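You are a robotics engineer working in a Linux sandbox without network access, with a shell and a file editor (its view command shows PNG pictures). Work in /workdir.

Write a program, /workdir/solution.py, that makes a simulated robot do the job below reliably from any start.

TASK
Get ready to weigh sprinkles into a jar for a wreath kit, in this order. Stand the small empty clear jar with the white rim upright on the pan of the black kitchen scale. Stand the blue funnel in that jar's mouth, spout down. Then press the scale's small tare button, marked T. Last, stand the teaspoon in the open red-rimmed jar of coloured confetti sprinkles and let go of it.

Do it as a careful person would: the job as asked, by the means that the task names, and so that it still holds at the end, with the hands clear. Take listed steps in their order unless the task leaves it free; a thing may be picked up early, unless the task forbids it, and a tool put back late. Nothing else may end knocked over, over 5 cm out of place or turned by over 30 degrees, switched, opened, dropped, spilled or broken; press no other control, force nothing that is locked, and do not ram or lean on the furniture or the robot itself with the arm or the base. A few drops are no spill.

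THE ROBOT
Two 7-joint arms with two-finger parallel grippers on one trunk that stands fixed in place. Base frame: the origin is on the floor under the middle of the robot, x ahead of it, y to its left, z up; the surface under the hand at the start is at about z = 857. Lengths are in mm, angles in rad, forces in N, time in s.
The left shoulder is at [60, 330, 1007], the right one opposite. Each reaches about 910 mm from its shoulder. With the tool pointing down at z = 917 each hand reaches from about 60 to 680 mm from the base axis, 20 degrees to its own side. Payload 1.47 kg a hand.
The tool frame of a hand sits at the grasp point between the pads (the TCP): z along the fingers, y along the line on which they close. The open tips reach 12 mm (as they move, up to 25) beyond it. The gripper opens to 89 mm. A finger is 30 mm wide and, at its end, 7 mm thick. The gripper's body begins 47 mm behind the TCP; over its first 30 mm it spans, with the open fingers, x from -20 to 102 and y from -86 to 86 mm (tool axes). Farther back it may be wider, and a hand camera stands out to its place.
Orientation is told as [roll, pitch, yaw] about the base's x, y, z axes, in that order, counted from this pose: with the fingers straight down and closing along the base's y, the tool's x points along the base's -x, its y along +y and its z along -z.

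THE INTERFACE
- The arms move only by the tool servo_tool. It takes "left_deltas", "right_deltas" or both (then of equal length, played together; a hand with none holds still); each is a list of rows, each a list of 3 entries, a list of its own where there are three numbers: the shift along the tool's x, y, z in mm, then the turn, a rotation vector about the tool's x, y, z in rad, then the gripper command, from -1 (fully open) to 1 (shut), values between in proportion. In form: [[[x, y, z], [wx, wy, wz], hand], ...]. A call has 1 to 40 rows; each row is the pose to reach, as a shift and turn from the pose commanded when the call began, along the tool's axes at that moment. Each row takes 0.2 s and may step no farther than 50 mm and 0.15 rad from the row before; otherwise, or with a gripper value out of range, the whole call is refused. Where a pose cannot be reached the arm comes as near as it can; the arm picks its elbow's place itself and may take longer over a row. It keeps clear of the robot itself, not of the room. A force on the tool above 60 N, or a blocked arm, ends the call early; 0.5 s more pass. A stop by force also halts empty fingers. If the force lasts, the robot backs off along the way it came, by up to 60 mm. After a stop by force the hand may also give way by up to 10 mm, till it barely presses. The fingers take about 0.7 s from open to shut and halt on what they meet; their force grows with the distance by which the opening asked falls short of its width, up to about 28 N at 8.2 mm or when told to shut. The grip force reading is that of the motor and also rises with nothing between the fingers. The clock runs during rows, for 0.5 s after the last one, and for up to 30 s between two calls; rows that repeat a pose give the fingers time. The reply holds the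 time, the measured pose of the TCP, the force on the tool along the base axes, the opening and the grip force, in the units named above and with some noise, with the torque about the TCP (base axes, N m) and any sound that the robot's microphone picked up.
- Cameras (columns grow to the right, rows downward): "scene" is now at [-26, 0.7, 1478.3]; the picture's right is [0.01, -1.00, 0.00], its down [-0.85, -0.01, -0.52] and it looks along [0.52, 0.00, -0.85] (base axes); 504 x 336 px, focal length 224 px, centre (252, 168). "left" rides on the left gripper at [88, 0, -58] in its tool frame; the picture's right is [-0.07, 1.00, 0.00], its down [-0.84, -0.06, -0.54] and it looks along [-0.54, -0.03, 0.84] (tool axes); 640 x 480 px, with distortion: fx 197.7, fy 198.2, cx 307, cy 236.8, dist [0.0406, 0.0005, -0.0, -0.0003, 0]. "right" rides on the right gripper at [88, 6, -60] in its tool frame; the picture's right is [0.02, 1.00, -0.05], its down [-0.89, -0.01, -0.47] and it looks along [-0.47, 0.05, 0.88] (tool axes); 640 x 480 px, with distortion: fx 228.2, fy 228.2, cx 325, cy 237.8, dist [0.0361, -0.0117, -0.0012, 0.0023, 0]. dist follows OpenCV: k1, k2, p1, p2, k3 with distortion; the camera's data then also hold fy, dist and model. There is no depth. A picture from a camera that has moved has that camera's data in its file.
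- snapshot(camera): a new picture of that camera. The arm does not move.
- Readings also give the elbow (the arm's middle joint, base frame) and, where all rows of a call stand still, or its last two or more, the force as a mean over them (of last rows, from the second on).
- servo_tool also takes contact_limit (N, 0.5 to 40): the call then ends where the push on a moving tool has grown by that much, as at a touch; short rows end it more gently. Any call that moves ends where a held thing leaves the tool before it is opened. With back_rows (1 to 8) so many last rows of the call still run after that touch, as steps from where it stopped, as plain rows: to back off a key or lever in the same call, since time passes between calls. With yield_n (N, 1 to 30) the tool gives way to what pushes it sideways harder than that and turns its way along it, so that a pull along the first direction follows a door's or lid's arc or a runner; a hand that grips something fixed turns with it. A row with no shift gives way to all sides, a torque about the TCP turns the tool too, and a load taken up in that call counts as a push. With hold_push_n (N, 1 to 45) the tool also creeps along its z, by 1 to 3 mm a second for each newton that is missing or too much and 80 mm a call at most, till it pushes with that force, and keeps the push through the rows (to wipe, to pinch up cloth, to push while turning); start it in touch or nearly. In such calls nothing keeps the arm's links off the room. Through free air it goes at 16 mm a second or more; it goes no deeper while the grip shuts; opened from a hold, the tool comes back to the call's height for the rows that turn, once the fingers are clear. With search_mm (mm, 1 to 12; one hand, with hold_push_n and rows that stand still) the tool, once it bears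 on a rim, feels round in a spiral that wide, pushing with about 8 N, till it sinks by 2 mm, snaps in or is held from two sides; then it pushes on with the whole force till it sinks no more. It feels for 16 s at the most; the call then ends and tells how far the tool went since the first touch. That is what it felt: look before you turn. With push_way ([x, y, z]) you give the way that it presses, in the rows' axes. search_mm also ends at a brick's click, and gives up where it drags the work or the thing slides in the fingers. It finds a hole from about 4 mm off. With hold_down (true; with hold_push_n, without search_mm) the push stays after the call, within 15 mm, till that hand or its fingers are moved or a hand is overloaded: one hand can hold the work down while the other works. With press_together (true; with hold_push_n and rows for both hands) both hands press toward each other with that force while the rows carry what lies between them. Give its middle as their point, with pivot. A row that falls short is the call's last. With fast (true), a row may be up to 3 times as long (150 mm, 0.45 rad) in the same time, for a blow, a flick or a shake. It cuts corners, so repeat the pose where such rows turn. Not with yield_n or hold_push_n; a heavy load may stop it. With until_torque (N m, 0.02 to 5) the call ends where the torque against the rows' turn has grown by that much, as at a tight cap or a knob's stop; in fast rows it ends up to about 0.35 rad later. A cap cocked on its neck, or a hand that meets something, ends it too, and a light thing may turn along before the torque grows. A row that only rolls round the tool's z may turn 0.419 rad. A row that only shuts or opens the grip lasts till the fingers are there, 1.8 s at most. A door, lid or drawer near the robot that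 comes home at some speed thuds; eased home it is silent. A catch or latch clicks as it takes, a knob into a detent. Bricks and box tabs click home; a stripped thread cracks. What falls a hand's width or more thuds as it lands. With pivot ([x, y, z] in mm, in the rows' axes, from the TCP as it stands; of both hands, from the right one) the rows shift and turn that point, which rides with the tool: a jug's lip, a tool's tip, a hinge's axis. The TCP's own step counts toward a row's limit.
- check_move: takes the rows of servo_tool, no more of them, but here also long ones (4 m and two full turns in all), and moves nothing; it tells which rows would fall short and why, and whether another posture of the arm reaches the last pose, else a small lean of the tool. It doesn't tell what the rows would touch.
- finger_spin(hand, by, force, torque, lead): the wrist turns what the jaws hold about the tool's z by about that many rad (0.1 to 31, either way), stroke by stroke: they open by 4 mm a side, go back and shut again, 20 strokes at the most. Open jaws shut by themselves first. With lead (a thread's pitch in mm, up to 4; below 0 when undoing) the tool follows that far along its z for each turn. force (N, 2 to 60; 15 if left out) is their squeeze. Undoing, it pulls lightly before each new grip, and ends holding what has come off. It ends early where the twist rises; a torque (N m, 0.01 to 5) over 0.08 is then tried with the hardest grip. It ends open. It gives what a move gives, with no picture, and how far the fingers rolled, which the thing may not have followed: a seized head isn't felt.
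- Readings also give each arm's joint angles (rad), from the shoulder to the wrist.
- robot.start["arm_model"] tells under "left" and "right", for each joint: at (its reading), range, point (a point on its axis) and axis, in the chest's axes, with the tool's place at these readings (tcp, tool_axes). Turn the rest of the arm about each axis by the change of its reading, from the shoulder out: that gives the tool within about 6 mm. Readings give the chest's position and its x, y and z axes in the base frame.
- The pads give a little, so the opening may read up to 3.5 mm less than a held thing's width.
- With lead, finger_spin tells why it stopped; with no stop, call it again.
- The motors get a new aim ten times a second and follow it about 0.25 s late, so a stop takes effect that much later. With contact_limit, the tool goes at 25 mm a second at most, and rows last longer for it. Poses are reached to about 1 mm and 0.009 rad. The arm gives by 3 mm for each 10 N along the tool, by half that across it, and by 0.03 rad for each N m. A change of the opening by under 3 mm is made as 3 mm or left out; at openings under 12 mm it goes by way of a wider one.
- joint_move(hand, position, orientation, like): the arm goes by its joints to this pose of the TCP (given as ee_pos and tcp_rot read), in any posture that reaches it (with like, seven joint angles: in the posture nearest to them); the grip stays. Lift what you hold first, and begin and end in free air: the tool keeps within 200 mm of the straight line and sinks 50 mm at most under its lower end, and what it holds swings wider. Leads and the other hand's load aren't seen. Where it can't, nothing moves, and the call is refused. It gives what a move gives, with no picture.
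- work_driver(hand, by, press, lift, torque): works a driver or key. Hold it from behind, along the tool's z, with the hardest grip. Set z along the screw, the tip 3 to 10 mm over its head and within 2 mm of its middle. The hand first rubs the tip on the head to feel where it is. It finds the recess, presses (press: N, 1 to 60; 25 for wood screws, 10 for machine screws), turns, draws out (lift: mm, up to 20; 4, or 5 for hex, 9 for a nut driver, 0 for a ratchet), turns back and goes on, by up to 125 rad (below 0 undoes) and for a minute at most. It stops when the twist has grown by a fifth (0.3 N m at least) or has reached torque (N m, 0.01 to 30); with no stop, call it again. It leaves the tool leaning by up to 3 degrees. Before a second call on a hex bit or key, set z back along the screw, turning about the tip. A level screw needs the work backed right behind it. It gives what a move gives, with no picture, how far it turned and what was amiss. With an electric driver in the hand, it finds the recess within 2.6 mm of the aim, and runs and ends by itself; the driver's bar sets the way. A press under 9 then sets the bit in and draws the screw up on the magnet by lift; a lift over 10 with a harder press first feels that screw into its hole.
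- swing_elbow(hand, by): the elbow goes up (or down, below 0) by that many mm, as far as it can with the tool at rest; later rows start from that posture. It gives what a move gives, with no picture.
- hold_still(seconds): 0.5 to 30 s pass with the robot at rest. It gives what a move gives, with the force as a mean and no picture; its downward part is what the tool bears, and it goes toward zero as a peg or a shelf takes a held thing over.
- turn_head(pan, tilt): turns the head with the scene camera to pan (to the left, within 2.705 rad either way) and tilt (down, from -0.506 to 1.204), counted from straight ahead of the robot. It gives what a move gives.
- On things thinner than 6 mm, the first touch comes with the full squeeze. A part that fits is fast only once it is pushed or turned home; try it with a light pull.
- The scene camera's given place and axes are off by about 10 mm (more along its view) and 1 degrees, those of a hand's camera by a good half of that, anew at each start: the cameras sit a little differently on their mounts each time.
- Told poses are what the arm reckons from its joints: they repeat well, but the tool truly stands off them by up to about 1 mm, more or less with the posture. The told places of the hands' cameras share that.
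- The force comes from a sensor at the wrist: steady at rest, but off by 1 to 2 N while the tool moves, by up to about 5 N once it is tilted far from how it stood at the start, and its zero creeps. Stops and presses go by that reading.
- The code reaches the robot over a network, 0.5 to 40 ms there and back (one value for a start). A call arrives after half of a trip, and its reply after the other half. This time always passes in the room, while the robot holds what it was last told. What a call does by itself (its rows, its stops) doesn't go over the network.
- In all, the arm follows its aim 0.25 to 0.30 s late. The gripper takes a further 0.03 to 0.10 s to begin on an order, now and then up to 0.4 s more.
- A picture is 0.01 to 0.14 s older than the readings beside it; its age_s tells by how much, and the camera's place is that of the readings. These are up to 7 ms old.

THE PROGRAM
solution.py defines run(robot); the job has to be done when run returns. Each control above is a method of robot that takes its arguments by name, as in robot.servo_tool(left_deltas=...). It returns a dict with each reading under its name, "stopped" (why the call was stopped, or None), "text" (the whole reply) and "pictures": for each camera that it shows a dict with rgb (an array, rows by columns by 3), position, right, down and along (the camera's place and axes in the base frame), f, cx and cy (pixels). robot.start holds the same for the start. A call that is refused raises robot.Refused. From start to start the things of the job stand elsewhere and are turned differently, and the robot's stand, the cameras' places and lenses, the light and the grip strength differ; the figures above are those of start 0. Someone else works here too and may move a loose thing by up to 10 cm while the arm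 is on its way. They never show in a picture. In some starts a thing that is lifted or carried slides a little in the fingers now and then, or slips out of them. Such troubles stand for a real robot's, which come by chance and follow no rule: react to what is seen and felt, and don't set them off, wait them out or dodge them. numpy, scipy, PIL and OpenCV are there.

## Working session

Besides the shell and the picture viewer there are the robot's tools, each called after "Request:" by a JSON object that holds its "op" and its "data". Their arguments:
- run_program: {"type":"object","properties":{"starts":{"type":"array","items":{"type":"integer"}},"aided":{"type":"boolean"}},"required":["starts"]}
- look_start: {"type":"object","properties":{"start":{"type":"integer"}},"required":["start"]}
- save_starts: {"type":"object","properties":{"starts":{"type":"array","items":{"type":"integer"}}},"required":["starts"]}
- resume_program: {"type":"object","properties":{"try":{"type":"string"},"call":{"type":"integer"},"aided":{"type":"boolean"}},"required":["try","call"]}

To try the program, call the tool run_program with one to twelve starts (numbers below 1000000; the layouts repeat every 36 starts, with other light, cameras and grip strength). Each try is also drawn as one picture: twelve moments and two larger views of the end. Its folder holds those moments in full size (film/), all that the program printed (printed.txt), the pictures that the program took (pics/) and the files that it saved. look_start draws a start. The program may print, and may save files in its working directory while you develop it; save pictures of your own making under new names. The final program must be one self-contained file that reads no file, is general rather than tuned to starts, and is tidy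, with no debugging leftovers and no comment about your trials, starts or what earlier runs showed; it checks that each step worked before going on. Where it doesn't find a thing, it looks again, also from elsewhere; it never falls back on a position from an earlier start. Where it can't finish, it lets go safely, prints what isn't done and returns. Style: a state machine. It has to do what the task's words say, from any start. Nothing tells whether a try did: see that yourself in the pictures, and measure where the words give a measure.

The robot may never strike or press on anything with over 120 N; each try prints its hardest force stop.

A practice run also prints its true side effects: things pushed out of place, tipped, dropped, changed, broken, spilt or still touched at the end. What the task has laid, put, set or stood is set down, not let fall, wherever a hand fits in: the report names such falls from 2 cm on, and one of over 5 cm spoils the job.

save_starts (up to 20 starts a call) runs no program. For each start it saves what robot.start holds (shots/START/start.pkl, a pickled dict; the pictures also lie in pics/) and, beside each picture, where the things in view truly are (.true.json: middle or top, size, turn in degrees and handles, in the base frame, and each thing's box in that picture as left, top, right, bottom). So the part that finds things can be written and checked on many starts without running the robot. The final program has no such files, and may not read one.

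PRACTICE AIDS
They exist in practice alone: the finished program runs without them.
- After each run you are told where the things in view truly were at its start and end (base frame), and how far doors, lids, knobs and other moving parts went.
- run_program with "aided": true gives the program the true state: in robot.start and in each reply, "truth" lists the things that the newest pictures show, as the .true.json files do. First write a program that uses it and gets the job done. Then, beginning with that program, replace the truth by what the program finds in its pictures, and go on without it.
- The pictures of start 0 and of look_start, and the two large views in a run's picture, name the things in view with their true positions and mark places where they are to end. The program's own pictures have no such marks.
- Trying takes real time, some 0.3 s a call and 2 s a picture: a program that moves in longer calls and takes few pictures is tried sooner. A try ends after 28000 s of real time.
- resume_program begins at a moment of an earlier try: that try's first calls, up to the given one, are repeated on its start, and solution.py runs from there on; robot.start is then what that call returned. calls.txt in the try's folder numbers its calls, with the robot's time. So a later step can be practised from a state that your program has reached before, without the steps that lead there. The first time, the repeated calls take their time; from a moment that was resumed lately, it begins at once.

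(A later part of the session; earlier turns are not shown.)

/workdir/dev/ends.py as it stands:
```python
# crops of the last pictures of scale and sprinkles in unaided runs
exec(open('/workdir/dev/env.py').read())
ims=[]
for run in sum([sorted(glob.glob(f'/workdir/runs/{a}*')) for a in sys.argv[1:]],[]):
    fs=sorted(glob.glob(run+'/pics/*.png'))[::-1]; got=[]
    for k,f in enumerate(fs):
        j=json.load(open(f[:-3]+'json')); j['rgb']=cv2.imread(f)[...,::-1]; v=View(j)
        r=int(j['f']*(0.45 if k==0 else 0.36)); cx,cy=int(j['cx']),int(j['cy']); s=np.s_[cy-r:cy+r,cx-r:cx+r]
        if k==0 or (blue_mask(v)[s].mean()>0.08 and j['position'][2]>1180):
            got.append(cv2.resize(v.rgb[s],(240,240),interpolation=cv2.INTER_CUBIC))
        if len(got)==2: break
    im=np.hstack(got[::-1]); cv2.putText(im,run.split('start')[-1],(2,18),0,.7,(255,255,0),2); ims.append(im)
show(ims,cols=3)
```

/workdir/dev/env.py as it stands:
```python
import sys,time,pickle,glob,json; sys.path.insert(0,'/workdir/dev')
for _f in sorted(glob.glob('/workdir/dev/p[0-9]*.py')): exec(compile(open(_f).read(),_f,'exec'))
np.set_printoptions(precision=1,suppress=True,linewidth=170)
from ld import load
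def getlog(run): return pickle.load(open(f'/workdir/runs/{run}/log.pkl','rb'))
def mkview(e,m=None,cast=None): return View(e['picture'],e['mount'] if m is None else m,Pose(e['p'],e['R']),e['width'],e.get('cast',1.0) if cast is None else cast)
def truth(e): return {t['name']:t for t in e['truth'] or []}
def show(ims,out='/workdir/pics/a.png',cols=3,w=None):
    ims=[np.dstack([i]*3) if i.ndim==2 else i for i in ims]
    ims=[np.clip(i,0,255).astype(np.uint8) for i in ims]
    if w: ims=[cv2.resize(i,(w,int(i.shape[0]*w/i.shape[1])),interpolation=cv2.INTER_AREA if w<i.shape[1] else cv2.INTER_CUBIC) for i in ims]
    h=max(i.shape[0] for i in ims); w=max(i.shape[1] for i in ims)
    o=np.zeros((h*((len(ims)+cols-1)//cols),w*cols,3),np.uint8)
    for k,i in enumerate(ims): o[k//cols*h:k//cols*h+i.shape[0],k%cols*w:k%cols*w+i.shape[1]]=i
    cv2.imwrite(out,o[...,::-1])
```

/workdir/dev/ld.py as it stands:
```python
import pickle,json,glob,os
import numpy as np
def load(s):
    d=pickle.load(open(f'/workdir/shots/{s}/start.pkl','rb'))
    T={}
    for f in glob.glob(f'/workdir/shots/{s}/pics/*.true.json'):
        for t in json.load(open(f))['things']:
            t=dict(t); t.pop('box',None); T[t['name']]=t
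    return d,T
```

Request:
{"op": "run_program", "data": {"starts": [64]}}

```text
start 64: the program ran to its end; ended at 326 s after 194 calls; force stops 0; side effects: none; picture: runs/035_start64/film.png
truly, at the start (base frame, mm): empty kit jar middle [624.0, 154.0, 892.0], turned -176.0 degrees; kitchen scale pan top [613.0, -173.0, 880.0], turned -178.0 degrees; funnel middle [340.0, -305.0, 922.0], turned 66.0 degrees; kitchen scale tare button middle [554.0, -71.0, 881.0], slid to -0.0 (shut 0.0, open 2.0); teaspoon middle [435.0, -112.0, 867.0], turned 117.0 degrees; confetti sprinkles jar middle [355.0, 397.0, 890.0], turned 179.0 degrees; kitchen scale middle [612.0, -155.0, 871.0], turned -178.0 degrees
truly, at the end (base frame, mm): empty kit jar middle [628.0, -182.0, 910.0], turned 160.0 degrees; kitchen scale pan top [613.0, -173.0, 880.0], turned -178.0 degrees; funnel middle [618.0, -182.0, 946.0], turned 178.0 degrees; teaspoon middle [369.0, 373.0, 929.0], turned 121.0 degrees; confetti sprinkles jar middle [355.0, 397.0, 890.0], turned 179.0 degrees; right mouse button middle [647.0, 571.0, 886.0], slid to -0.0 (shut 0.0, open 1.0); left mouse button middle [652.0, 543.0, 886.0], slid to -0.0 (shut 0.0, open 1.0); computer mouse middle [678.0, 561.0, 880.0], turned -81.0 degrees; red hat mesh square middle [684.0, -406.0, 887.0], its own corners [[549.0, -374.0, 923.0], [557.0, -454.0, 938.0], [819.0, -433.0, 941.0], [810.0, -347.0, 924.0]], 54% lying open
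truly, parts that move: kitchen scale tare button slides from 0 (shut) to 2 (open) mm: -0 at the start, -0 to 1.3 on the way, -0 at the end; scroll wheel turns from 0 (shut) to 360 (open) degrees: 0 at the start, 0 to 0 on the way, 0 at the end; right mouse button slides from 0 (shut) to 1 (open) mm: -0 at the start, -0 to -0 on the way, -0 at the end; left mouse button slides from 0 (shut) to 1 (open) mm: -0 at the start, -0 to -0 on the way, -0 at the end; wire clip jaw turns from 0 (shut) to 30 (open) degrees: -0 at the start, -0 to -0 on the way, -0 at the end; wire clip jaw turns from 0 (shut) to 30 (open) degrees: -0 at the start, -0 to -0 on the way, -0 at the end; wire clip jaw turns from 0 (shut) to 30 (open) degrees: -0 at the start, -0 to -0 on the way, -0 at the end; wire clip jaw turns from 0 (shut) to 30 (open) degrees: -0 at the start, -0 to -0 on the way, -0 at the end
TAKE_JAR: the left hand met something on its way to the jar
```

View /workdir/runs/035_start64/film.png

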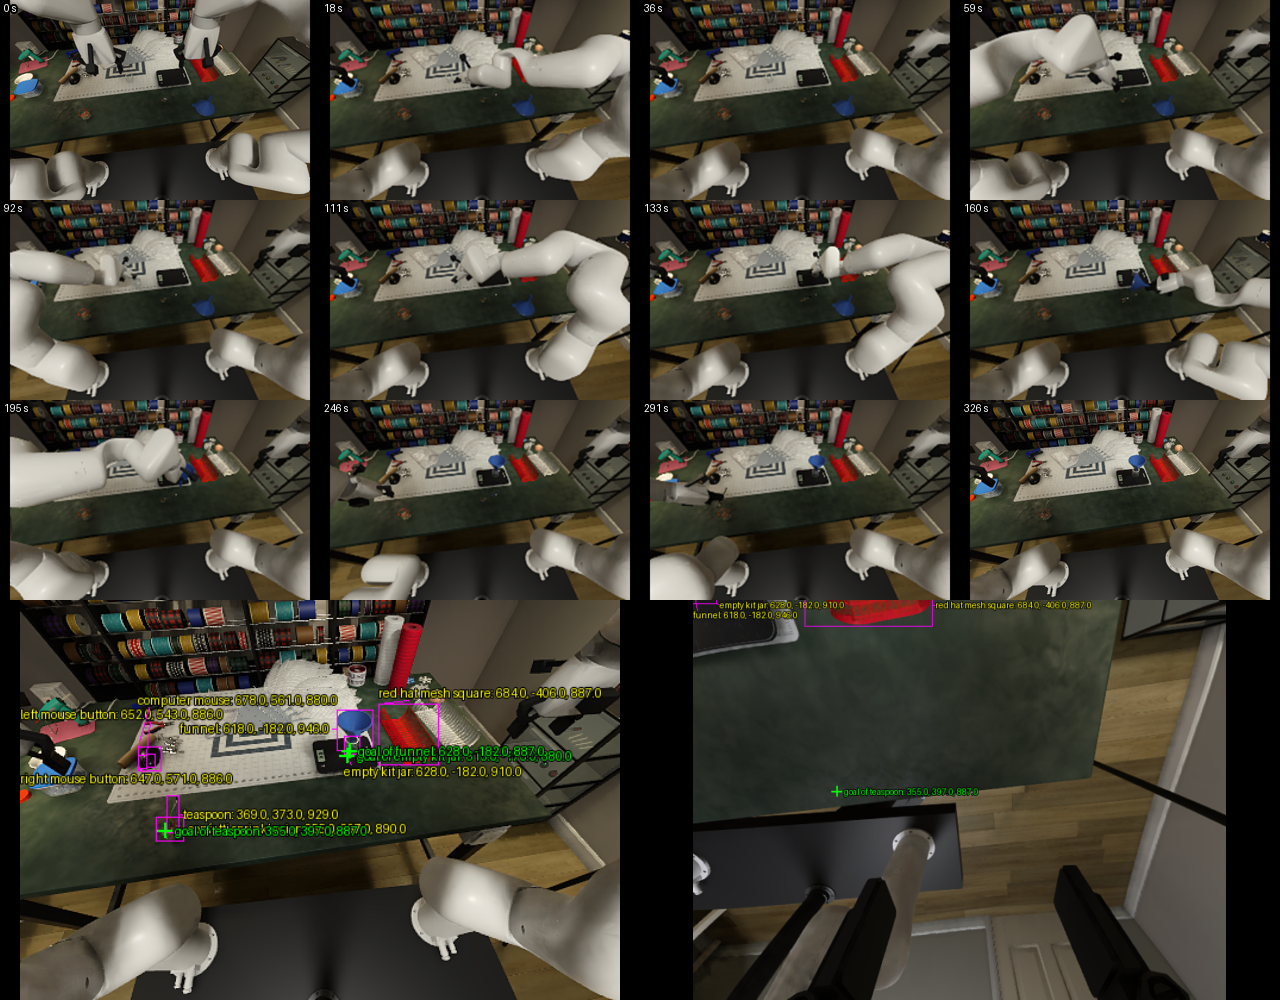

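```bash
cd /workdir && cat runs/035_start64/printed.txt; cat runs/033_start64/printed.txt; sed -n 50,85p runs/035_start64/calls.txt | cut -c1-200; ls runs/035_start64/pics | head -40
```

```text
TAKE_JAR: the left hand met something on its way to the jar
PLACE_JAR: the jar slipped from the left hand
TAKE_JAR: the jar is nowhere to be seen
TAKE_JAR: the jar is nowhere to be seen
TAKE_JAR: the jar is nowhere to be seen
TAKE_JAR: the jar is nowhere to be seen
TAKE_JAR: the jar is nowhere to be seen
TAKE_JAR: the jar is nowhere to be seen
Not done: stand the empty jar on the scale.
Not done: stand the funnel in the jar.
Not done: press the tare button.
Not done: stand the teaspoon in the sprinkles.
50 64.3 s hold_still
51 64.3 s snapshot
52 83.7 s joint_move
53 84.8 s servo_tool
54 86.4 s servo_tool
55 87.4 s hold_still
56 87.5 s snapshot
57 92.0 s servo_tool
58 94.2 s servo_tool
59 95.9 s servo_tool
60 97.7 s joint_move
61 98.9 s servo_tool
62 100.3 s joint_move
63 101.4 s hold_still
64 101.4 s snapshot
65 104.4 s joint_move
66 106.4 s servo_tool
67 107.9 s servo_tool
68 109.0 s hold_still
69 109.0 s snapshot
70 111.1 s servo_tool
71 112.1 s hold_still
72 112.2 s snapshot
73 116.8 s servo_tool
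74 119.2 s servo_tool
75 120.3 s servo_tool
76 121.7 s servo_tool
77 125.5 s servo_tool
78 126.5 s hold_still
79 126.6 s snapshot
80 130.4 s servo_tool
81 132.7 s servo_tool
82 136.1 s servo_tool
83 137.1 s hold_still
84 137.2 s snapshot
85 139.1 s servo_tool
000_left.json
000_left.png
000_right.json
000_right.png
000_scene.json
000_scene.png
006_right.json
006_right.png
011_right.json
011_right.png
017_right.json
017_right.png
023_right.json
023_right.png
028_right.json
028_right.png
031_right.json
031_right.png
036_left.json
036_left.png
041_left.json
041_left.png
047_left.json
047_left.png
053_left.json
053_left.png
058_left.json
058_left.png
062_left.json
062_left.png
068_left.json
068_left.png
078_right.json
078_right.png
084_right.json
084_right.png
088_right.json
088_right.png
097_right.json
097_right.png
```

```bash
cd /workdir && ls runs/035_start64 runs/035_start64/film && python - <<'E'
import cv2,numpy as np,json
r='runs/035_start64/pics/'
a=[cv2.imread(r+f) for f in('068_left.png','084_right.png')]
b=[cv2.imread('runs/033_start64/pics/068_left.png'),cv2.imread(r+'088_right.png')]
cv2.imwrite('/tmp/a.png',np.vstack([np.hstack(a),np.hstack(b)]))
for f in (r+'068_left.json','runs/033_start64/pics/068_left.json',r+'084_right.json',r+'088_right.json'): print(json.load(open(f))['position'])
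E
sed -n 50,64p runs/033_start64/calls.txt
```

```text
runs/035_start64:
calls.txt
film
film.png
pics
printed.txt
solution.py

runs/035_start64/film:
00_0s.png
01_18s.png
02_36s.png
03_59s.png
04_92s.png
05_111s.png
06_133s.png
07_160s.png
08_195s.png
09_246s.png
10_291s.png
11_326s.png
50 62.5 s servo_tool
51 63.5 s hold_still
52 63.6 s snapshot
53 81.2 s joint_move
54 82.3 s servo_tool
55 83.9 s servo_tool
56 84.9 s hold_still
57 85.0 s snapshot
58 89.6 s servo_tool
59 92.0 s servo_tool
60 93.1 s servo_tool
61 94.5 s servo_tool
62 96.8 s servo_tool
63 98.3 s hold_still
64 100.5 s servo_tool[ WARN:0@0.028] global loadsave.cpp:275 findDecoder imread_('runs/033_start64/pics/068_left.png'): can't open/read file: check file path/integrity
Traceback (most recent call last):
  File "<stdin>", line 5, in <module>
ValueError: all the input arrays must have same number of dimensions, but the array at index 0 has 1 dimension(s) and the array at index 1 has 3 dimension(s)
```

View /tmp/a.png

```text
The path /tmp/a.png does not exist. Please provide a valid path.
```

```bash
cd /workdir && ls runs/033_start64/pics | sed -n 28,36p; python - <<'E'
import cv2,numpy as np,json
r='runs/035_start64/pics/'
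a=[cv2.imread(r+f) for f in('068_left.png','084_right.png')]
b=[cv2.resize(cv2.imread('runs/035_start64/film/04_92s.png'),(640,480)),cv2.imread(r+'088_right.png')]
cv2.imwrite('/tmp/a.png',np.vstack([np.hstack(a),np.hstack(b)]))
for f in (r+'068_left.json',r+'084_right.json',r+'088_right.json'): print(json.load(open(f))['position'])
E
```

```text
059_left.png
063_left.json
063_left.png
069_left.json
069_left.png
086_right.json
086_right.png
089_right.json
089_right.png
[616.2, 155.9, 1071.5]
[624.5, 149.1, 1076.3]
[566.0, 88.6, 1075.4]
```

View /tmp/a.png

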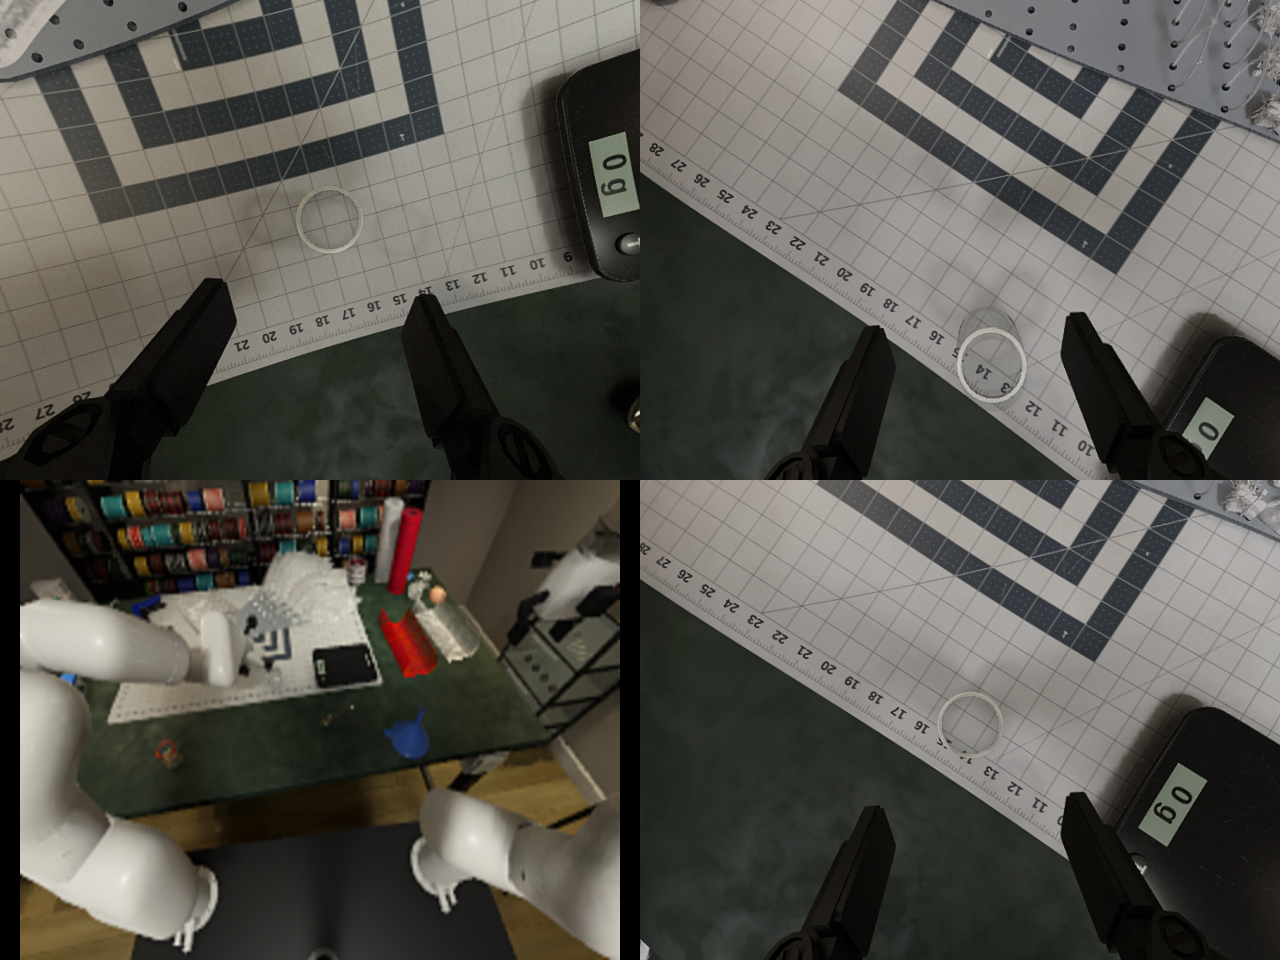

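Request:
{"op": "run_program", "data": {"starts": [1000,2001,3002,4003,5004,6005,7006,8007,9008,10009,11010,12011]}}

```text
start 1000: the program ran to its end; ended at 306 s after 185 calls; force stops 0; side effects: none; picture: runs/036_start1000/film.png
truly, at the start (base frame, mm): empty kit jar middle [624.0, 154.0, 892.0], turned -176.0 degrees; kitchen scale pan top [613.0, -173.0, 880.0], turned -178.0 degrees; funnel middle [340.0, -305.0, 922.0], turned 66.0 degrees; kitchen scale tare button middle [554.0, -71.0, 881.0], slid to -0.0 (shut 0.0, open 2.0); teaspoon middle [435.0, -112.0, 867.0], turned 117.0 degrees; confetti sprinkles jar middle [355.0, 397.0, 890.0], turned 179.0 degrees; kitchen scale middle [612.0, -155.0, 871.0], turned -178.0 degrees
truly, at the end (base frame, mm): empty kit jar middle [623.0, -184.0, 910.0], turned 158.0 degrees; kitchen scale pan top [613.0, -173.0, 880.0], turned -178.0 degrees; funnel middle [612.0, -182.0, 946.0], turned 175.0 degrees; teaspoon middle [369.0, 373.0, 929.0], turned 120.0 degrees; confetti sprinkles jar middle [355.0, 397.0, 890.0], turned 179.0 degrees; right mouse button middle [647.0, 571.0, 886.0], slid to -0.0 (shut 0.0, open 1.0); left mouse button middle [652.0, 543.0, 886.0], slid to -0.0 (shut 0.0, open 1.0); computer mouse middle [678.0, 561.0, 880.0], turned -81.0 degrees; red hat mesh square middle [684.0, -406.0, 887.0], its own corners [[549.0, -374.0, 923.0], [557.0, -454.0, 938.0], [819.0, -433.0, 941.0], [810.0, -347.0, 924.0]], 54% lying open
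truly, parts that move: kitchen scale tare button slides from 0 (shut) to 2 (open) mm: -0 at the start, -0 to 1.2 on the way, -0 at the end; scroll wheel turns from 0 (shut) to 360 (open) degrees: 0 at the start, 0 to 0 on the way, 0 at the end; right mouse button slides from 0 (shut) to 1 (open) mm: -0 at the start, -0 to -0 on the way, -0 at the end; left mouse button slides from 0 (shut) to 1 (open) mm: -0 at the start, -0 to -0 on the way, -0 at the end; wire clip jaw turns from 0 (shut) to 30 (open) degrees: -0 at the start, -0 to -0 on the way, -0 at the end; wire clip jaw turns from 0 (shut) to 30 (open) degrees: -0 at the start, -0 to -0 on the way, -0 at the end; wire clip jaw turns from 0 (shut) to 30 (open) degrees: -0 at the start, -0 to -0 on the way, -0 at the end; wire clip jaw turns from 0 (shut) to 30 (open) degrees: -0 at the start, -0 to -0 on the way, -0 at the end

start 2001: the program ran to its end; ended at 281 s after 165 calls; force stops 0; side effects: none; picture: runs/036_start2001/film.png
truly, at the start (base frame, mm): empty kit jar middle [613.0, 105.0, 881.0], turned -70.0 degrees; kitchen scale pan top [604.0, -70.0, 869.0], turned -9.0 degrees; funnel middle [357.0, -352.0, 912.0], turned 71.0 degrees; kitchen scale tare button middle [642.0, -181.0, 870.0], slid to -0.0 (shut 0.0, open 2.0); teaspoon middle [310.0, 214.0, 856.0], turned 65.0 degrees; confetti sprinkles jar middle [438.0, 113.0, 879.0], turned 100.0 degrees; kitchen scale middle [601.0, -87.0, 860.0], turned -9.0 degrees
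truly, at the end (base frame, mm): empty kit jar middle [600.0, -58.0, 899.0], turned -82.0 degrees; kitchen scale pan top [604.0, -70.0, 869.0], turned -9.0 degrees; funnel middle [590.0, -59.0, 936.0], turned -171.0 degrees; kitchen scale tare button middle [642.0, -181.0, 870.0], slid to -0.0 (shut 0.0, open 2.0); teaspoon middle [458.0, 95.0, 918.0], turned 139.0 degrees; confetti sprinkles jar middle [438.0, 113.0, 879.0], turned 100.0 degrees; left mouse button middle [609.0, 619.0, 875.0], slid to -0.0 (shut 0.0, open 1.0); right mouse button middle [604.0, 647.0, 875.0], slid to -0.0 (shut 0.0, open 1.0); computer mouse middle [635.0, 638.0, 869.0], turned -79.0 degrees
truly, parts that move: kitchen scale tare button slides from 0 (shut) to 2 (open) mm: -0 at the start, -0 to 0.3 on the way, -0 at the end; left mouse button slides from 0 (shut) to 1 (open) mm: -0 at the start, -0 to -0 on the way, -0 at the end; scroll wheel turns from 0 (shut) to 360 (open) degrees: 0 at the start, 0 to 0 on the way, 0 at the end; right mouse button slides from 0 (shut) to 1 (open) mm: -0 at the start, -0 to -0 on the way, -0 at the end; wire clip jaw turns from 0 (shut) to 30 (open) degrees: -0 at the start, -0 to -0 on the way, -0 at the end

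start 3002: the program ran to its end; ended at 282 s after 164 calls; force stops 0; side effects: none; picture: runs/036_start3002/film.png
truly, at the start (base frame, mm): empty kit jar middle [573.0, 213.0, 889.0], turned -76.0 degrees; kitchen scale pan top [612.0, -103.0, 877.0], turned -101.0 degrees; funnel middle [379.0, -106.0, 919.0], turned 160.0 degrees; kitchen scale tare button middle [500.0, -138.0, 878.0], slid to -0.0 (shut 0.0, open 2.0); teaspoon middle [388.0, 68.0, 864.0], turned 107.0 degrees; confetti sprinkles jar middle [464.0, 247.0, 887.0], turned 127.0 degrees; kitchen scale middle [594.0, -99.0, 868.0], turned -101.0 degrees
truly, at the end (base frame, mm): empty kit jar middle [623.0, -99.0, 907.0], turned -101.0 degrees; kitchen scale pan top [612.0, -103.0, 877.0], turned -101.0 degrees; funnel middle [624.0, -90.0, 943.0], turned 82.0 degrees; kitchen scale tare button middle [500.0, -138.0, 878.0], slid to -0.0 (shut 0.0, open 2.0); teaspoon middle [477.0, 223.0, 926.0], turned 117.0 degrees; confetti sprinkles jar middle [464.0, 247.0, 887.0], turned 127.0 degrees; left mouse button middle [663.0, 601.0, 883.0], slid to -0.0 (shut 0.0, open 1.0); scroll wheel middle [657.0, 615.0, 880.0], turned to 0.0 degrees (shut 0.0, open 360.0); right mouse button middle [660.0, 630.0, 883.0], slid to -0.0 (shut 0.0, open 1.0); mesh square middle [688.0, -522.0, 884.0], its own corners [[553.0, -493.0, 920.0], [563.0, -573.0, 935.0], [823.0, -547.0, 937.0], [813.0, -461.0, 921.0]], 54% lying open; red hat mesh square middle [647.0, -347.0, 884.0], its own corners [[514.0, -309.0, 920.0], [519.0, -389.0, 935.0], [780.0, -382.0, 937.0], [776.0, -295.0, 921.0]], 54% lying open
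truly, parts that move: kitchen scale tare button slides from 0 (shut) to 2 (open) mm: -0 at the start, -0 to 2 on the way, -0 at the end; left mouse button slides from 0 (shut) to 1 (open) mm: -0 at the start, -0 to -0 on the way, -0 at the end; scroll wheel turns from 0 (shut) to 360 (open) degrees: 0 at the start, 0 to 0 on the way, 0 at the end; right mouse button slides from 0 (shut) to 1 (open) mm: -0 at the start, -0 to -0 on the way, -0 at the end; wire clip jaw turns from 0 (shut) to 30 (open) degrees: -0 at the start, -0 to -0 on the way, -0 at the end; wire clip jaw turns from 0 (shut) to 30 (open) degrees: -0 at the start, -0 to -0 on the way, -0 at the end; wire clip jaw turns from 0 (shut) to 30 (open) degrees: -0 at the start, -0 to -0 on the way, -0 at the end

start 4003: the program ran to its end; ended at 278 s after 161 calls; force stops 0; side effects: none; picture: runs/036_start4003/film.png
truly, at the start (base frame, mm): empty kit jar middle [607.0, 334.0, 880.0], turned -68.0 degrees; kitchen scale pan top [609.0, -125.0, 868.0], turned -96.0 degrees; funnel middle [321.0, -375.0, 911.0], turned -91.0 degrees; kitchen scale tare button middle [500.0, -170.0, 869.0], slid to -0.0 (shut 0.0, open 2.0); teaspoon middle [315.0, -114.0, 855.0], turned -42.0 degrees; confetti sprinkles jar middle [263.0, 53.0, 878.0], turned 155.0 degrees; kitchen scale middle [591.0, -123.0, 859.0], turned -96.0 degrees
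truly, at the end (base frame, mm): empty kit jar middle [619.0, -121.0, 898.0], turned -108.0 degrees; kitchen scale pan top [609.0, -125.0, 868.0], turned -96.0 degrees; funnel middle [626.0, -128.0, 935.0], turned -48.0 degrees; kitchen scale tare button middle [500.0, -170.0, 869.0], slid to -0.0 (shut 0.0, open 2.0); teaspoon middle [242.0, 70.0, 917.0], turned -39.0 degrees; confetti sprinkles jar middle [263.0, 53.0, 878.0], turned 155.0 degrees; left mouse button middle [641.0, 577.0, 874.0], slid to -0.0 (shut 0.0, open 1.0); right mouse button middle [638.0, 605.0, 874.0], slid to -0.0 (shut 0.0, open 1.0); red hat mesh square middle [650.0, -372.0, 875.0], its own corners [[516.0, -337.0, 911.0], [522.0, -417.0, 926.0], [784.0, -403.0, 929.0], [777.0, -316.0, 912.0]], 54% lying open; computer mouse middle [668.0, 595.0, 869.0], turned -82.0 degrees; mesh square middle [695.0, -545.0, 875.0], its own corners [[559.0, -520.0, 911.0], [571.0, -600.0, 926.0], [831.0, -567.0, 929.0], [818.0, -481.0, 912.0]], 54% lying open
truly, parts that move: kitchen scale tare button slides from 0 (shut) to 2 (open) mm: -0 at the start, -0 to 2 on the way, -0 at the end; scroll wheel turns from 0 (shut) to 360 (open) degrees: 0 at the start, 0 to 0 on the way, 0 at the end; left mouse button slides from 0 (shut) to 1 (open) mm: -0 at the start, -0 to -0 on the way, -0 at the end; right mouse button slides from 0 (shut) to 1 (open) mm: -0 at the start, -0 to -0 on the way, -0 at the end; wire clip jaw turns from 0 (shut) to 30 (open) degrees: -0 at the start, -0 to -0 on the way, -0 at the end; pliers handle turns from 0 (shut) to 17 (open) degrees: -0 at the start, -0 to -0 on the way, -0 at the end; wire clip jaw turns from 0 (shut) to 30 (open) degrees: -0 at the start, -0 to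 -0 on the way, -0 at the end; wire clip jaw turns from 0 (shut) to 30 (open) degrees: -0 at the start, -0 to -0 on the way, -0 at the end

start 5004: the simulator could not run this start; take another

start 6005: the program ran to its end; ended at 271 s after 162 calls; force stops 0; side effects: none; picture: runs/036_start6005/film.png
truly, at the start (base frame, mm): empty kit jar middle [637.0, 112.0, 886.0], turned -85.0 degrees; kitchen scale pan top [618.0, -101.0, 874.0], turned 147.0 degrees; funnel middle [389.0, -216.0, 917.0], turned -51.0 degrees; kitchen scale tare button middle [628.0, 17.0, 875.0], slid to -0.0 (shut 0.0, open 2.0); teaspoon middle [302.0, 140.0, 861.0], turned -18.0 degrees; confetti sprinkles jar middle [463.0, 162.0, 884.0], turned -122.0 degrees; kitchen scale middle [627.0, -85.0, 865.0], turned 147.0 degrees
truly, at the end (base frame, mm): empty kit jar middle [621.0, -112.0, 904.0], turned -102.0 degrees; kitchen scale pan top [618.0, -101.0, 874.0], turned 147.0 degrees; funnel middle [624.0, -121.0, 941.0], turned -67.0 degrees; kitchen scale tare button middle [628.0, 17.0, 875.0], slid to -0.0 (shut 0.0, open 2.0); teaspoon middle [449.0, 186.0, 923.0], turned -62.0 degrees; confetti sprinkles jar middle [463.0, 161.0, 884.0], turned -122.0 degrees; left mouse button middle [640.0, 618.0, 880.0], slid to -0.0 (shut 0.0, open 1.0); right mouse button middle [635.0, 646.0, 880.0], slid to -0.0 (shut 0.0, open 1.0); computer mouse middle [666.0, 637.0, 875.0], turned -81.0 degrees
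truly, parts that move: kitchen scale tare button slides from 0 (shut) to 2 (open) mm: -0 at the start, -0 to -0 on the way, -0 at the end; left mouse button slides from 0 (shut) to 1 (open) mm: -0 at the start, -0 to -0 on the way, -0 at the end; scroll wheel turns from 0 (shut) to 360 (open) degrees: 0 at the start, 0 to 0 on the way, 0 at the end; right mouse button slides from 0 (shut) to 1 (open) mm: -0 at the start, -0 to -0 on the way, -0 at the end; wire clip jaw turns from 0 (shut) to 30 (open) degrees: -0 at the start, -0 to -0 on the way, -0 at the end

start 7006: the program ran to its end; ended at 340 s after 199 calls; force stops 0; side effects: none; picture: runs/036_start7006/film.png
truly, at the start (base frame, mm): empty kit jar middle [662.0, 230.0, 886.0], turned -7.0 degrees; kitchen scale pan top [618.0, -113.0, 874.0], turned -158.0 degrees; funnel middle [320.0, -233.0, 917.0], turned 173.0 degrees; kitchen scale tare button middle [528.0, -37.0, 875.0], slid to -0.0 (shut 0.0, open 2.0); teaspoon middle [316.0, 64.0, 861.0], turned -5.0 degrees; confetti sprinkles jar middle [327.0, 269.0, 884.0], turned 138.0 degrees; kitchen scale middle [611.0, -96.0, 865.0], turned -158.0 degrees; right mouse button middle [684.0, 614.0, 880.0], slid to -0.0 (shut 0.0, open 1.0); blue tub lid middle [640.0, 856.0, 913.0], turned -82.0 degrees
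truly, at the end (base frame, mm): empty kit jar middle [629.0, -121.0, 904.0], turned -39.0 degrees; kitchen scale pan top [618.0, -113.0, 874.0], turned -158.0 degrees; funnel middle [633.0, -111.0, 941.0], turned 71.0 degrees; teaspoon middle [299.0, 279.0, 923.0], turned -19.0 degrees; confetti sprinkles jar middle [326.0, 269.0, 884.0], turned 138.0 degrees; scroll wheel middle [680.0, 600.0, 877.0], turned to 0.0 degrees (shut 0.0, open 360.0); left mouse button middle [687.0, 586.0, 880.0], slid to -0.0 (shut 0.0, open 1.0); right mouse button middle [684.0, 614.0, 880.0], slid to -0.0 (shut 0.0, open 1.0); red hat mesh square middle [667.0, -363.0, 881.0], its own corners [[534.0, -323.0, 917.0], [538.0, -404.0, 933.0], [800.0, -397.0, 935.0], [796.0, -310.0, 918.0]], 54% lying open
truly, parts that move: kitchen scale tare button slides from 0 (shut) to 2 (open) mm: -0 at the start, -0 to 2 on the way, -0 at the end; right mouse button slides from 0 (shut) to 1 (open) mm: -0 at the start, -0 to -0 on the way, -0 at the end; left mouse button slides from 0 (shut) to 1 (open) mm: -0 at the start, -0 to -0 on the way, -0 at the end; scroll wheel turns from 0 (shut) to 360 (open) degrees: 0 at the start, 0 to 0 on the way, 0 at the end; wire clip jaw turns from 0 (shut) to 30 (open) degrees: -0 at the start, -0 to -0 on the way, -0 at the end; wire clip jaw turns from 0 (shut) to 30 (open) degrees: -0 at the start, -0 to -0 on the way, -0 at the end; wire clip jaw turns from 0 (shut) to 30 (open) degrees: -0 at the start, -0 to -0 on the way, -0 at the end; wire clip jaw turns from 0 (shut) to 30 (open) degrees: -0 at the start, -0 to -0 on the way, -0 at the end
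TAKE_JAR: the fingers shut to 0 mm, which is not the jar

start 8007: the program ran to its end; ended at 275 s after 160 calls; force stops 0; side effects: none; picture: runs/036_start8007/film.png
truly, at the start (base frame, mm): empty kit jar middle [717.0, 54.0, 884.0], turned 145.0 degrees; kitchen scale pan top [597.0, -134.0, 872.0], turned 90.0 degrees; funnel middle [357.0, -267.0, 914.0], turned -3.0 degrees; kitchen scale tare button middle [701.0, -79.0, 873.0], slid to -0.0 (shut 0.0, open 2.0); teaspoon middle [342.0, 56.0, 859.0], turned 178.0 degrees; confetti sprinkles jar middle [422.0, 347.0, 882.0], turned -98.0 degrees; kitchen scale middle [615.0, -134.0, 863.0], turned 90.0 degrees
truly, at the end (base frame, mm): empty kit jar middle [589.0, -142.0, 902.0], turned 126.0 degrees; kitchen scale pan top [597.0, -134.0, 872.0], turned 90.0 degrees; funnel middle [585.0, -151.0, 938.0], turned -118.0 degrees; teaspoon middle [436.0, 370.0, 920.0], turned -120.0 degrees; confetti sprinkles jar middle [422.0, 347.0, 882.0], turned -98.0 degrees; red hat mesh square middle [663.0, -383.0, 879.0], its own corners [[530.0, -343.0, 915.0], [533.0, -423.0, 930.0], [795.0, -418.0, 932.0], [792.0, -331.0, 916.0]], 54% lying open; scroll wheel middle [682.0, 579.0, 875.0], turned to 0.0 degrees (shut 0.0, open 360.0); left mouse button middle [689.0, 566.0, 878.0], slid to -0.0 (shut 0.0, open 1.0); right mouse button middle [686.0, 594.0, 878.0], slid to -0.0 (shut 0.0, open 1.0)
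truly, parts that move: kitchen scale tare button slides from 0 (shut) to 2 (open) mm: -0 at the start, -0 to 1.8 on the way, -0 at the end; scroll wheel turns from 0 (shut) to 360 (open) degrees: 0 at the start, 0 to 0 on the way, 0 at the end; left mouse button slides from 0 (shut) to 1 (open) mm: -0 at the start, -0 to -0 on the way, -0 at the end; right mouse button slides from 0 (shut) to 1 (open) mm: -0 at the start, -0 to -0 on the way, -0 at the end; wire clip jaw turns from 0 (shut) to 30 (open) degrees: -0 at the start, -0 to -0 on the way, -0 at the end; wire clip jaw turns from 0 (shut) to 30 (open) degrees: -0 at the start, -0 to -0 on the way, -0 at the end; wire clip jaw turns from 0 (shut) to 30 (open) degrees: -0 at the start, -0 to -0 on the way, -0 at the end; wire clip jaw turns from 0 (shut) to 30 (open) degrees: -0 at the start, -0 to -0 on the way, -0 at the end

start 9008: the program ran to its end; ended at 291 s after 172 calls; force stops 0; side effects: none; picture: runs/036_start9008/film.png
truly, at the start (base frame, mm): empty kit jar middle [667.0, 142.0, 891.0], turned -102.0 degrees; kitchen scale pan top [549.0, -149.0, 879.0], turned 167.0 degrees; funnel middle [268.0, -174.0, 922.0], turned 16.0 degrees; kitchen scale tare button middle [519.0, -35.0, 880.0], slid to -0.0 (shut 0.0, open 2.0); teaspoon middle [402.0, 96.0, 866.0], turned 169.0 degrees; confetti sprinkles jar middle [352.0, 20.0, 889.0], turned -42.0 degrees; kitchen scale middle [553.0, -131.0, 870.0], turned 167.0 degrees; scroll wheel middle [654.0, 565.0, 882.0], turned to 0.0 degrees (shut 0.0, open 360.0); right mouse button middle [658.0, 580.0, 885.0], slid to -0.0 (shut 0.0, open 1.0); left mouse button middle [660.0, 551.0, 885.0], slid to -0.0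 (shut 0.0, open 1.0); blue tub lid middle [625.0, 823.0, 917.0], turned -85.0 degrees; computer mouse middle [688.0, 567.0, 879.0], turned -87.0 degrees; snowflake sprinkles tub middle [625.0, 823.0, 889.0], turned -85.0 degrees; red hat mesh square middle [599.0, -396.0, 886.0], its own corners [[468.0, -351.0, 922.0], [468.0, -432.0, 937.0], [730.0, -436.0, 940.0], [730.0, -349.0, 923.0]], 54% lying open
truly, at the end (base frame, mm): empty kit jar middle [554.0, -161.0, 909.0], turned -130.0 degrees; kitchen scale pan top [549.0, -149.0, 879.0], turned 167.0 degrees; funnel middle [545.0, -168.0, 946.0], turned -144.0 degrees; kitchen scale tare button middle [519.0, -35.0, 880.0], slid to -0.0 (shut 0.0, open 2.0); teaspoon middle [377.0, 11.0, 928.0], turned 158.0 degrees; confetti sprinkles jar middle [352.0, 20.0, 889.0], turned -42.0 degrees; red hat mesh square middle [599.0, -396.0, 886.0], its own corners [[468.0, -351.0, 922.0], [468.0, -432.0, 937.0], [730.0, -436.0, 940.0], [730.0, -349.0, 923.0]], 54% lying open; mesh square middle [632.0, -572.0, 886.0], its own corners [[498.0, -537.0, 922.0], [504.0, -617.0, 937.0], [765.0, -603.0, 940.0], [759.0, -517.0, 923.0]], 54% lying open; left mouse button middle [660.0, 551.0, 885.0], slid to -0.0 (shut 0.0, open 1.0); right mouse button middle [658.0, 580.0, 885.0], slid to -0.0 (shut 0.0, open 1.0); computer mouse middle [688.0, 567.0, 879.0], turned -87.0 degrees
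truly, parts that move: kitchen scale tare button slides from 0 (shut) to 2 (open) mm: -0 at the start, -0 to 1 on the way, -0 at the end; scroll wheel turns from 0 (shut) to 360 (open) degrees: 0 at the start, 0 to 0 on the way, 0 at the end; right mouse button slides from 0 (shut) to 1 (open) mm: -0 at the start, -0 to -0 on the way, -0 at the end; left mouse button slides from 0 (shut) to 1 (open) mm: -0 at the start, -0 to -0 on the way, -0 at the end

start 10009: the program ran to its end; ended at 318 s after 184 calls; force stops 0; side effects: none; picture: runs/036_start10009/film.png
truly, at the start (base frame, mm): empty kit jar middle [702.0, 231.0, 895.0], turned 94.0 degrees; kitchen scale pan top [534.0, -205.0, 883.0], turned 87.0 degrees; funnel middle [359.0, -476.0, 926.0], turned -105.0 degrees; kitchen scale tare button middle [641.0, -156.0, 884.0], slid to -0.0 (shut 0.0, open 2.0); teaspoon middle [279.0, -62.0, 870.0], turned -71.0 degrees; confetti sprinkles jar middle [407.0, 182.0, 893.0], turned -82.0 degrees; blue tub lid middle [640.0, 746.0, 922.0], turned -86.0 degrees; snowflake sprinkles tub middle [640.0, 746.0, 893.0], turned -86.0 degrees; right mouse button middle [668.0, 502.0, 889.0], slid to -0.0 (shut 0.0, open 1.0); scroll wheel middle [664.0, 487.0, 887.0], turned to 0.0 degrees (shut 0.0, open 360.0); left mouse button middle [669.0, 473.0, 889.0], slid to -0.0 (shut 0.0, open 1.0); red jar lid middle [608.0, 873.0, 869.0], turned -94.0 degrees; computer mouse middle [697.0, 489.0, 884.0], turned -88.0 degrees; wooden dowel middle [741.0, 534.0, 882.0], turned 151.0 degrees; kitchen scale middle [552.0, -206.0, 874.0], turned 87.0 degrees; wire clip middle [712.0, 419.0, 871.0], turned 69.0 degrees
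truly, at the end (base frame, mm): empty kit jar middle [524.0, -212.0, 913.0], turned 62.0 degrees; kitchen scale pan top [534.0, -205.0, 883.0], turned 87.0 degrees; funnel middle [533.0, -219.0, 950.0], turned -45.0 degrees; teaspoon middle [391.0, 206.0, 933.0], turned -59.0 degrees; confetti sprinkles jar middle [407.0, 182.0, 893.0], turned -82.0 degrees; red hat mesh square middle [591.0, -472.0, 890.0], its own corners [[460.0, -425.0, 926.0], [459.0, -506.0, 942.0], [721.0, -515.0, 944.0], [722.0, -428.0, 927.0]], 54% lying open; mesh square middle [620.0, -649.0, 890.0], its own corners [[487.0, -611.0, 926.0], [491.0, -692.0, 942.0], [753.0, -683.0, 944.0], [748.0, -596.0, 927.0]], 54% lying open; right mouse button middle [668.0, 502.0, 889.0], slid to -0.0 (shut 0.0, open 1.0); left mouse button middle [669.0, 473.0, 889.0], slid to -0.0 (shut 0.0, open 1.0); computer mouse middle [697.0, 489.0, 884.0], turned -88.0 degrees
truly, parts that move: kitchen scale tare button slides from 0 (shut) to 2 (open) mm: -0 at the start, -0 to 1.7 on the way, -0 at the end; right mouse button slides from 0 (shut) to 1 (open) mm: -0 at the start, -0 to -0 on the way, -0 at the end; scroll wheel turns from 0 (shut) to 360 (open) degrees: 0 at the start, 0 to 0 on the way, 0 at the end; left mouse button slides from 0 (shut) to 1 (open) mm: -0 at the start, -0 to -0 on the way, -0 at the end; wire clip jaw turns from 0 (shut) to 30 (open) degrees: -0 at the start, -0 to -0 on the way, -0 at the end; wire clip jaw turns from 0 (shut) to 30 (open) degrees: -0 at the start, -0 to -0 on the way, -0 at the end; wire clip jaw turns from 0 (shut) to 30 (open) degrees: -0 at the start, -0 to -0 on the way, -0 at the end; pliers handle turns from 0 (shut) to 17 (open) degrees: -0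 at the start, -0 to -0 on the way, -0 at the end
PLACE_JAR: the jar slipped from the left hand

start 11010: the program ran to its end; ended at 288 s after 164 calls; force stops 0; side effects: none; picture: runs/036_start11010/film.png
truly, at the start (base frame, mm): empty kit jar middle [654.0, 133.0, 884.0], turned -158.0 degrees; kitchen scale pan top [586.0, -180.0, 872.0], turned -19.0 degrees; funnel middle [345.0, -353.0, 914.0], turned -92.0 degrees; kitchen scale tare button middle [604.0, -296.0, 873.0], slid to -0.0 (shut 0.0, open 2.0); teaspoon middle [340.0, -79.0, 859.0], turned 17.0 degrees; confetti sprinkles jar middle [330.0, 375.0, 882.0], turned -63.0 degrees; kitchen scale middle [580.0, -197.0, 863.0], turned -19.0 degrees
truly, at the end (base frame, mm): empty kit jar middle [585.0, -170.0, 902.0], turned 176.0 degrees; kitchen scale pan top [586.0, -180.0, 872.0], turned -19.0 degrees; funnel middle [595.0, -175.0, 938.0], turned -31.0 degrees; teaspoon middle [301.0, 375.0, 920.0], turned 1.0 degrees; confetti sprinkles jar middle [328.0, 375.0, 882.0], turned -63.0 degrees; red hat mesh square middle [604.0, -459.0, 879.0], its own corners [[475.0, -408.0, 915.0], [472.0, -489.0, 930.0], [734.0, -504.0, 932.0], [737.0, -417.0, 916.0]], 54% lying open; mesh square middle [630.0, -636.0, 879.0], its own corners [[497.0, -595.0, 915.0], [500.0, -676.0, 930.0], [762.0, -673.0, 932.0], [759.0, -586.0, 916.0]], 54% lying open
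truly, parts that move: kitchen scale tare button slides from 0 (shut) to 2 (open) mm: -0 at the start, -0 to -0 on the way, -0 at the end; wire clip jaw turns from 0 (shut) to 30 (open) degrees: -0 at the start, -0 to -0 on the way, -0 at the end; scroll wheel turns from 0 (shut) to 360 (open) degrees: 0 at the start, 0 to 0 on the way, 0 at the end; left mouse button slides from 0 (shut) to 1 (open) mm: -0 at the start, -0 to -0 on the way, -0 at the end; right mouse button slides from 0 (shut) to 1 (open) mm: -0 at the start, -0 to -0 on the way, -0 at the end; wire clip jaw turns from 0 (shut) to 30 (open) degrees: -0 at the start, -0 to -0 on the way, -0 at the end; wire clip jaw turns from 0 (shut) to 30 (open) degrees: -0 at the start, -0 to -0 on the way, -0 at the end

start 12011: the program ran to its end; ended at 284 s after 162 calls; force stops 0; side effects: none; picture: runs/036_start12011/film.png
truly, at the start (base frame, mm): empty kit jar middle [610.0, 156.0, 895.0], turned 78.0 degrees; kitchen scale pan top [622.0, -126.0, 883.0], turned 107.0 degrees; funnel middle [355.0, -270.0, 925.0], turned -132.0 degrees; kitchen scale tare button middle [706.0, -43.0, 884.0], slid to -0.0 (shut 0.0, open 2.0); teaspoon middle [314.0, 96.0, 870.0], turned 97.0 degrees; confetti sprinkles jar middle [327.0, 226.0, 893.0], turned 62.0 degrees; kitchen scale middle [639.0, -121.0, 874.0], turned 107.0 degrees
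truly, at the end (base frame, mm): empty kit jar middle [614.0, -137.0, 913.0], turned 56.0 degrees; kitchen scale pan top [622.0, -126.0, 883.0], turned 107.0 degrees; funnel middle [621.0, -135.0, 949.0], turned 11.0 degrees; teaspoon middle [351.0, 235.0, 931.0], turned -161.0 degrees; confetti sprinkles jar middle [327.0, 226.0, 893.0], turned 62.0 degrees; left mouse button middle [628.0, 586.0, 889.0], slid to -0.0 (shut 0.0, open 1.0); right mouse button middle [622.0, 614.0, 889.0], slid to -0.0 (shut 0.0, open 1.0); computer mouse middle [653.0, 606.0, 883.0], turned -78.0 degrees; wire clip jaw middle [682.0, 517.0, 875.0], turned to -0.0 degrees (shut 0.0, open 30.0); wire clip middle [679.0, 539.0, 870.0], turned 79.0 degrees; wire clip middle [690.0, 519.0, 877.0], turned -96.0 degrees; wire clip jaw middle [688.0, 541.0, 870.0], turned to -0.0 degrees (shut 0.0, open 30.0)
truly, parts that move: kitchen scale tare button slides from 0 (shut) to 2 (open) mm: -0 at the start, -0 to 1.2 on the way, -0 at the end; scroll wheel turns from 0 (shut) to 360 (open) degrees: 0 at the start, 0 to 0 on the way, 0 at the end; left mouse button slides from 0 (shut) to 1 (open) mm: -0 at the start, -0 to -0 on the way, -0 at the end; right mouse button slides from 0 (shut) to 1 (open) mm: -0 at the start, -0 to -0 on the way, -0 at the end; wire clip jaw turns from 0 (shut) to 30 (open) degrees: -0 at the start, -0 to -0 on the way, -0 at the end; wire clip jaw turns from 0 (shut) to 30 (open) degrees: -0 at the start, -0 to -0 on the way, -0 at the end; wire clip jaw turns from 0 (shut) to 30 (open) degrees: -0 at the start, -0 to -0 on the way, -0 at the end
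```

```bash
cd /workdir && ls -d runs/036* && python dev/ends.py 035 036_start1000/ 036_start2001 036_start3002 036_start4003 036_start6005 036_start7006 036_start8007 036_start9008 036_start10009 036_start11010 036_start12011 2>&1 | tail -3; grep -n "def show" -A8 dev/env.py dev/ld.py | head -14
```

```text
runs/036_start1000
runs/036_start10009
runs/036_start11010
runs/036_start12011
runs/036_start2001
runs/036_start3002
runs/036_start4003
runs/036_start6005
runs/036_start7006
runs/036_start8007
runs/036_start9008
    return _nx.concatenate(arrs, 1, dtype=dtype, casting=casting)
           ~~~~~~~~~~~~~~~^^^^^^^^^^^^^^^^^^^^^^^^^^^^^^^^^^^^^^^
ValueError: need at least one array to concatenate
dev/env.py:8:def show(ims,out='/workdir/pics/a.png',cols=3,w=None):
dev/env.py-9-    ims=[np.dstack([i]*3) if i.ndim==2 else i for i in ims]
dev/env.py-10-    ims=[np.clip(i,0,255).astype(np.uint8) for i in ims]
dev/env.py-11-    if w: ims=[cv2.resize(i,(w,int(i.shape[0]*w/i.shape[1])),interpolation=cv2.INTER_AREA if w<i.shape[1] else cv2.INTER_CUBIC) for i in ims]
dev/env.py-12-    h=max(i.shape[0] for i in ims); w=max(i.shape[1] for i in ims)
dev/env.py-13-    o=np.zeros((h*((len(ims)+cols-1)//cols),w*cols,3),np.uint8)
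dev/env.py-14-    for k,i in enumerate(ims): o[k//cols*h:k//cols*h+i.shape[0],k%cols*w:k%cols*w+i.shape[1]]=i
dev/env.py-15-    cv2.imwrite(out,o[...,::-1])
```

```bash
cd /workdir && python dev/ends.py 035 036
```

```text
(no output)
```

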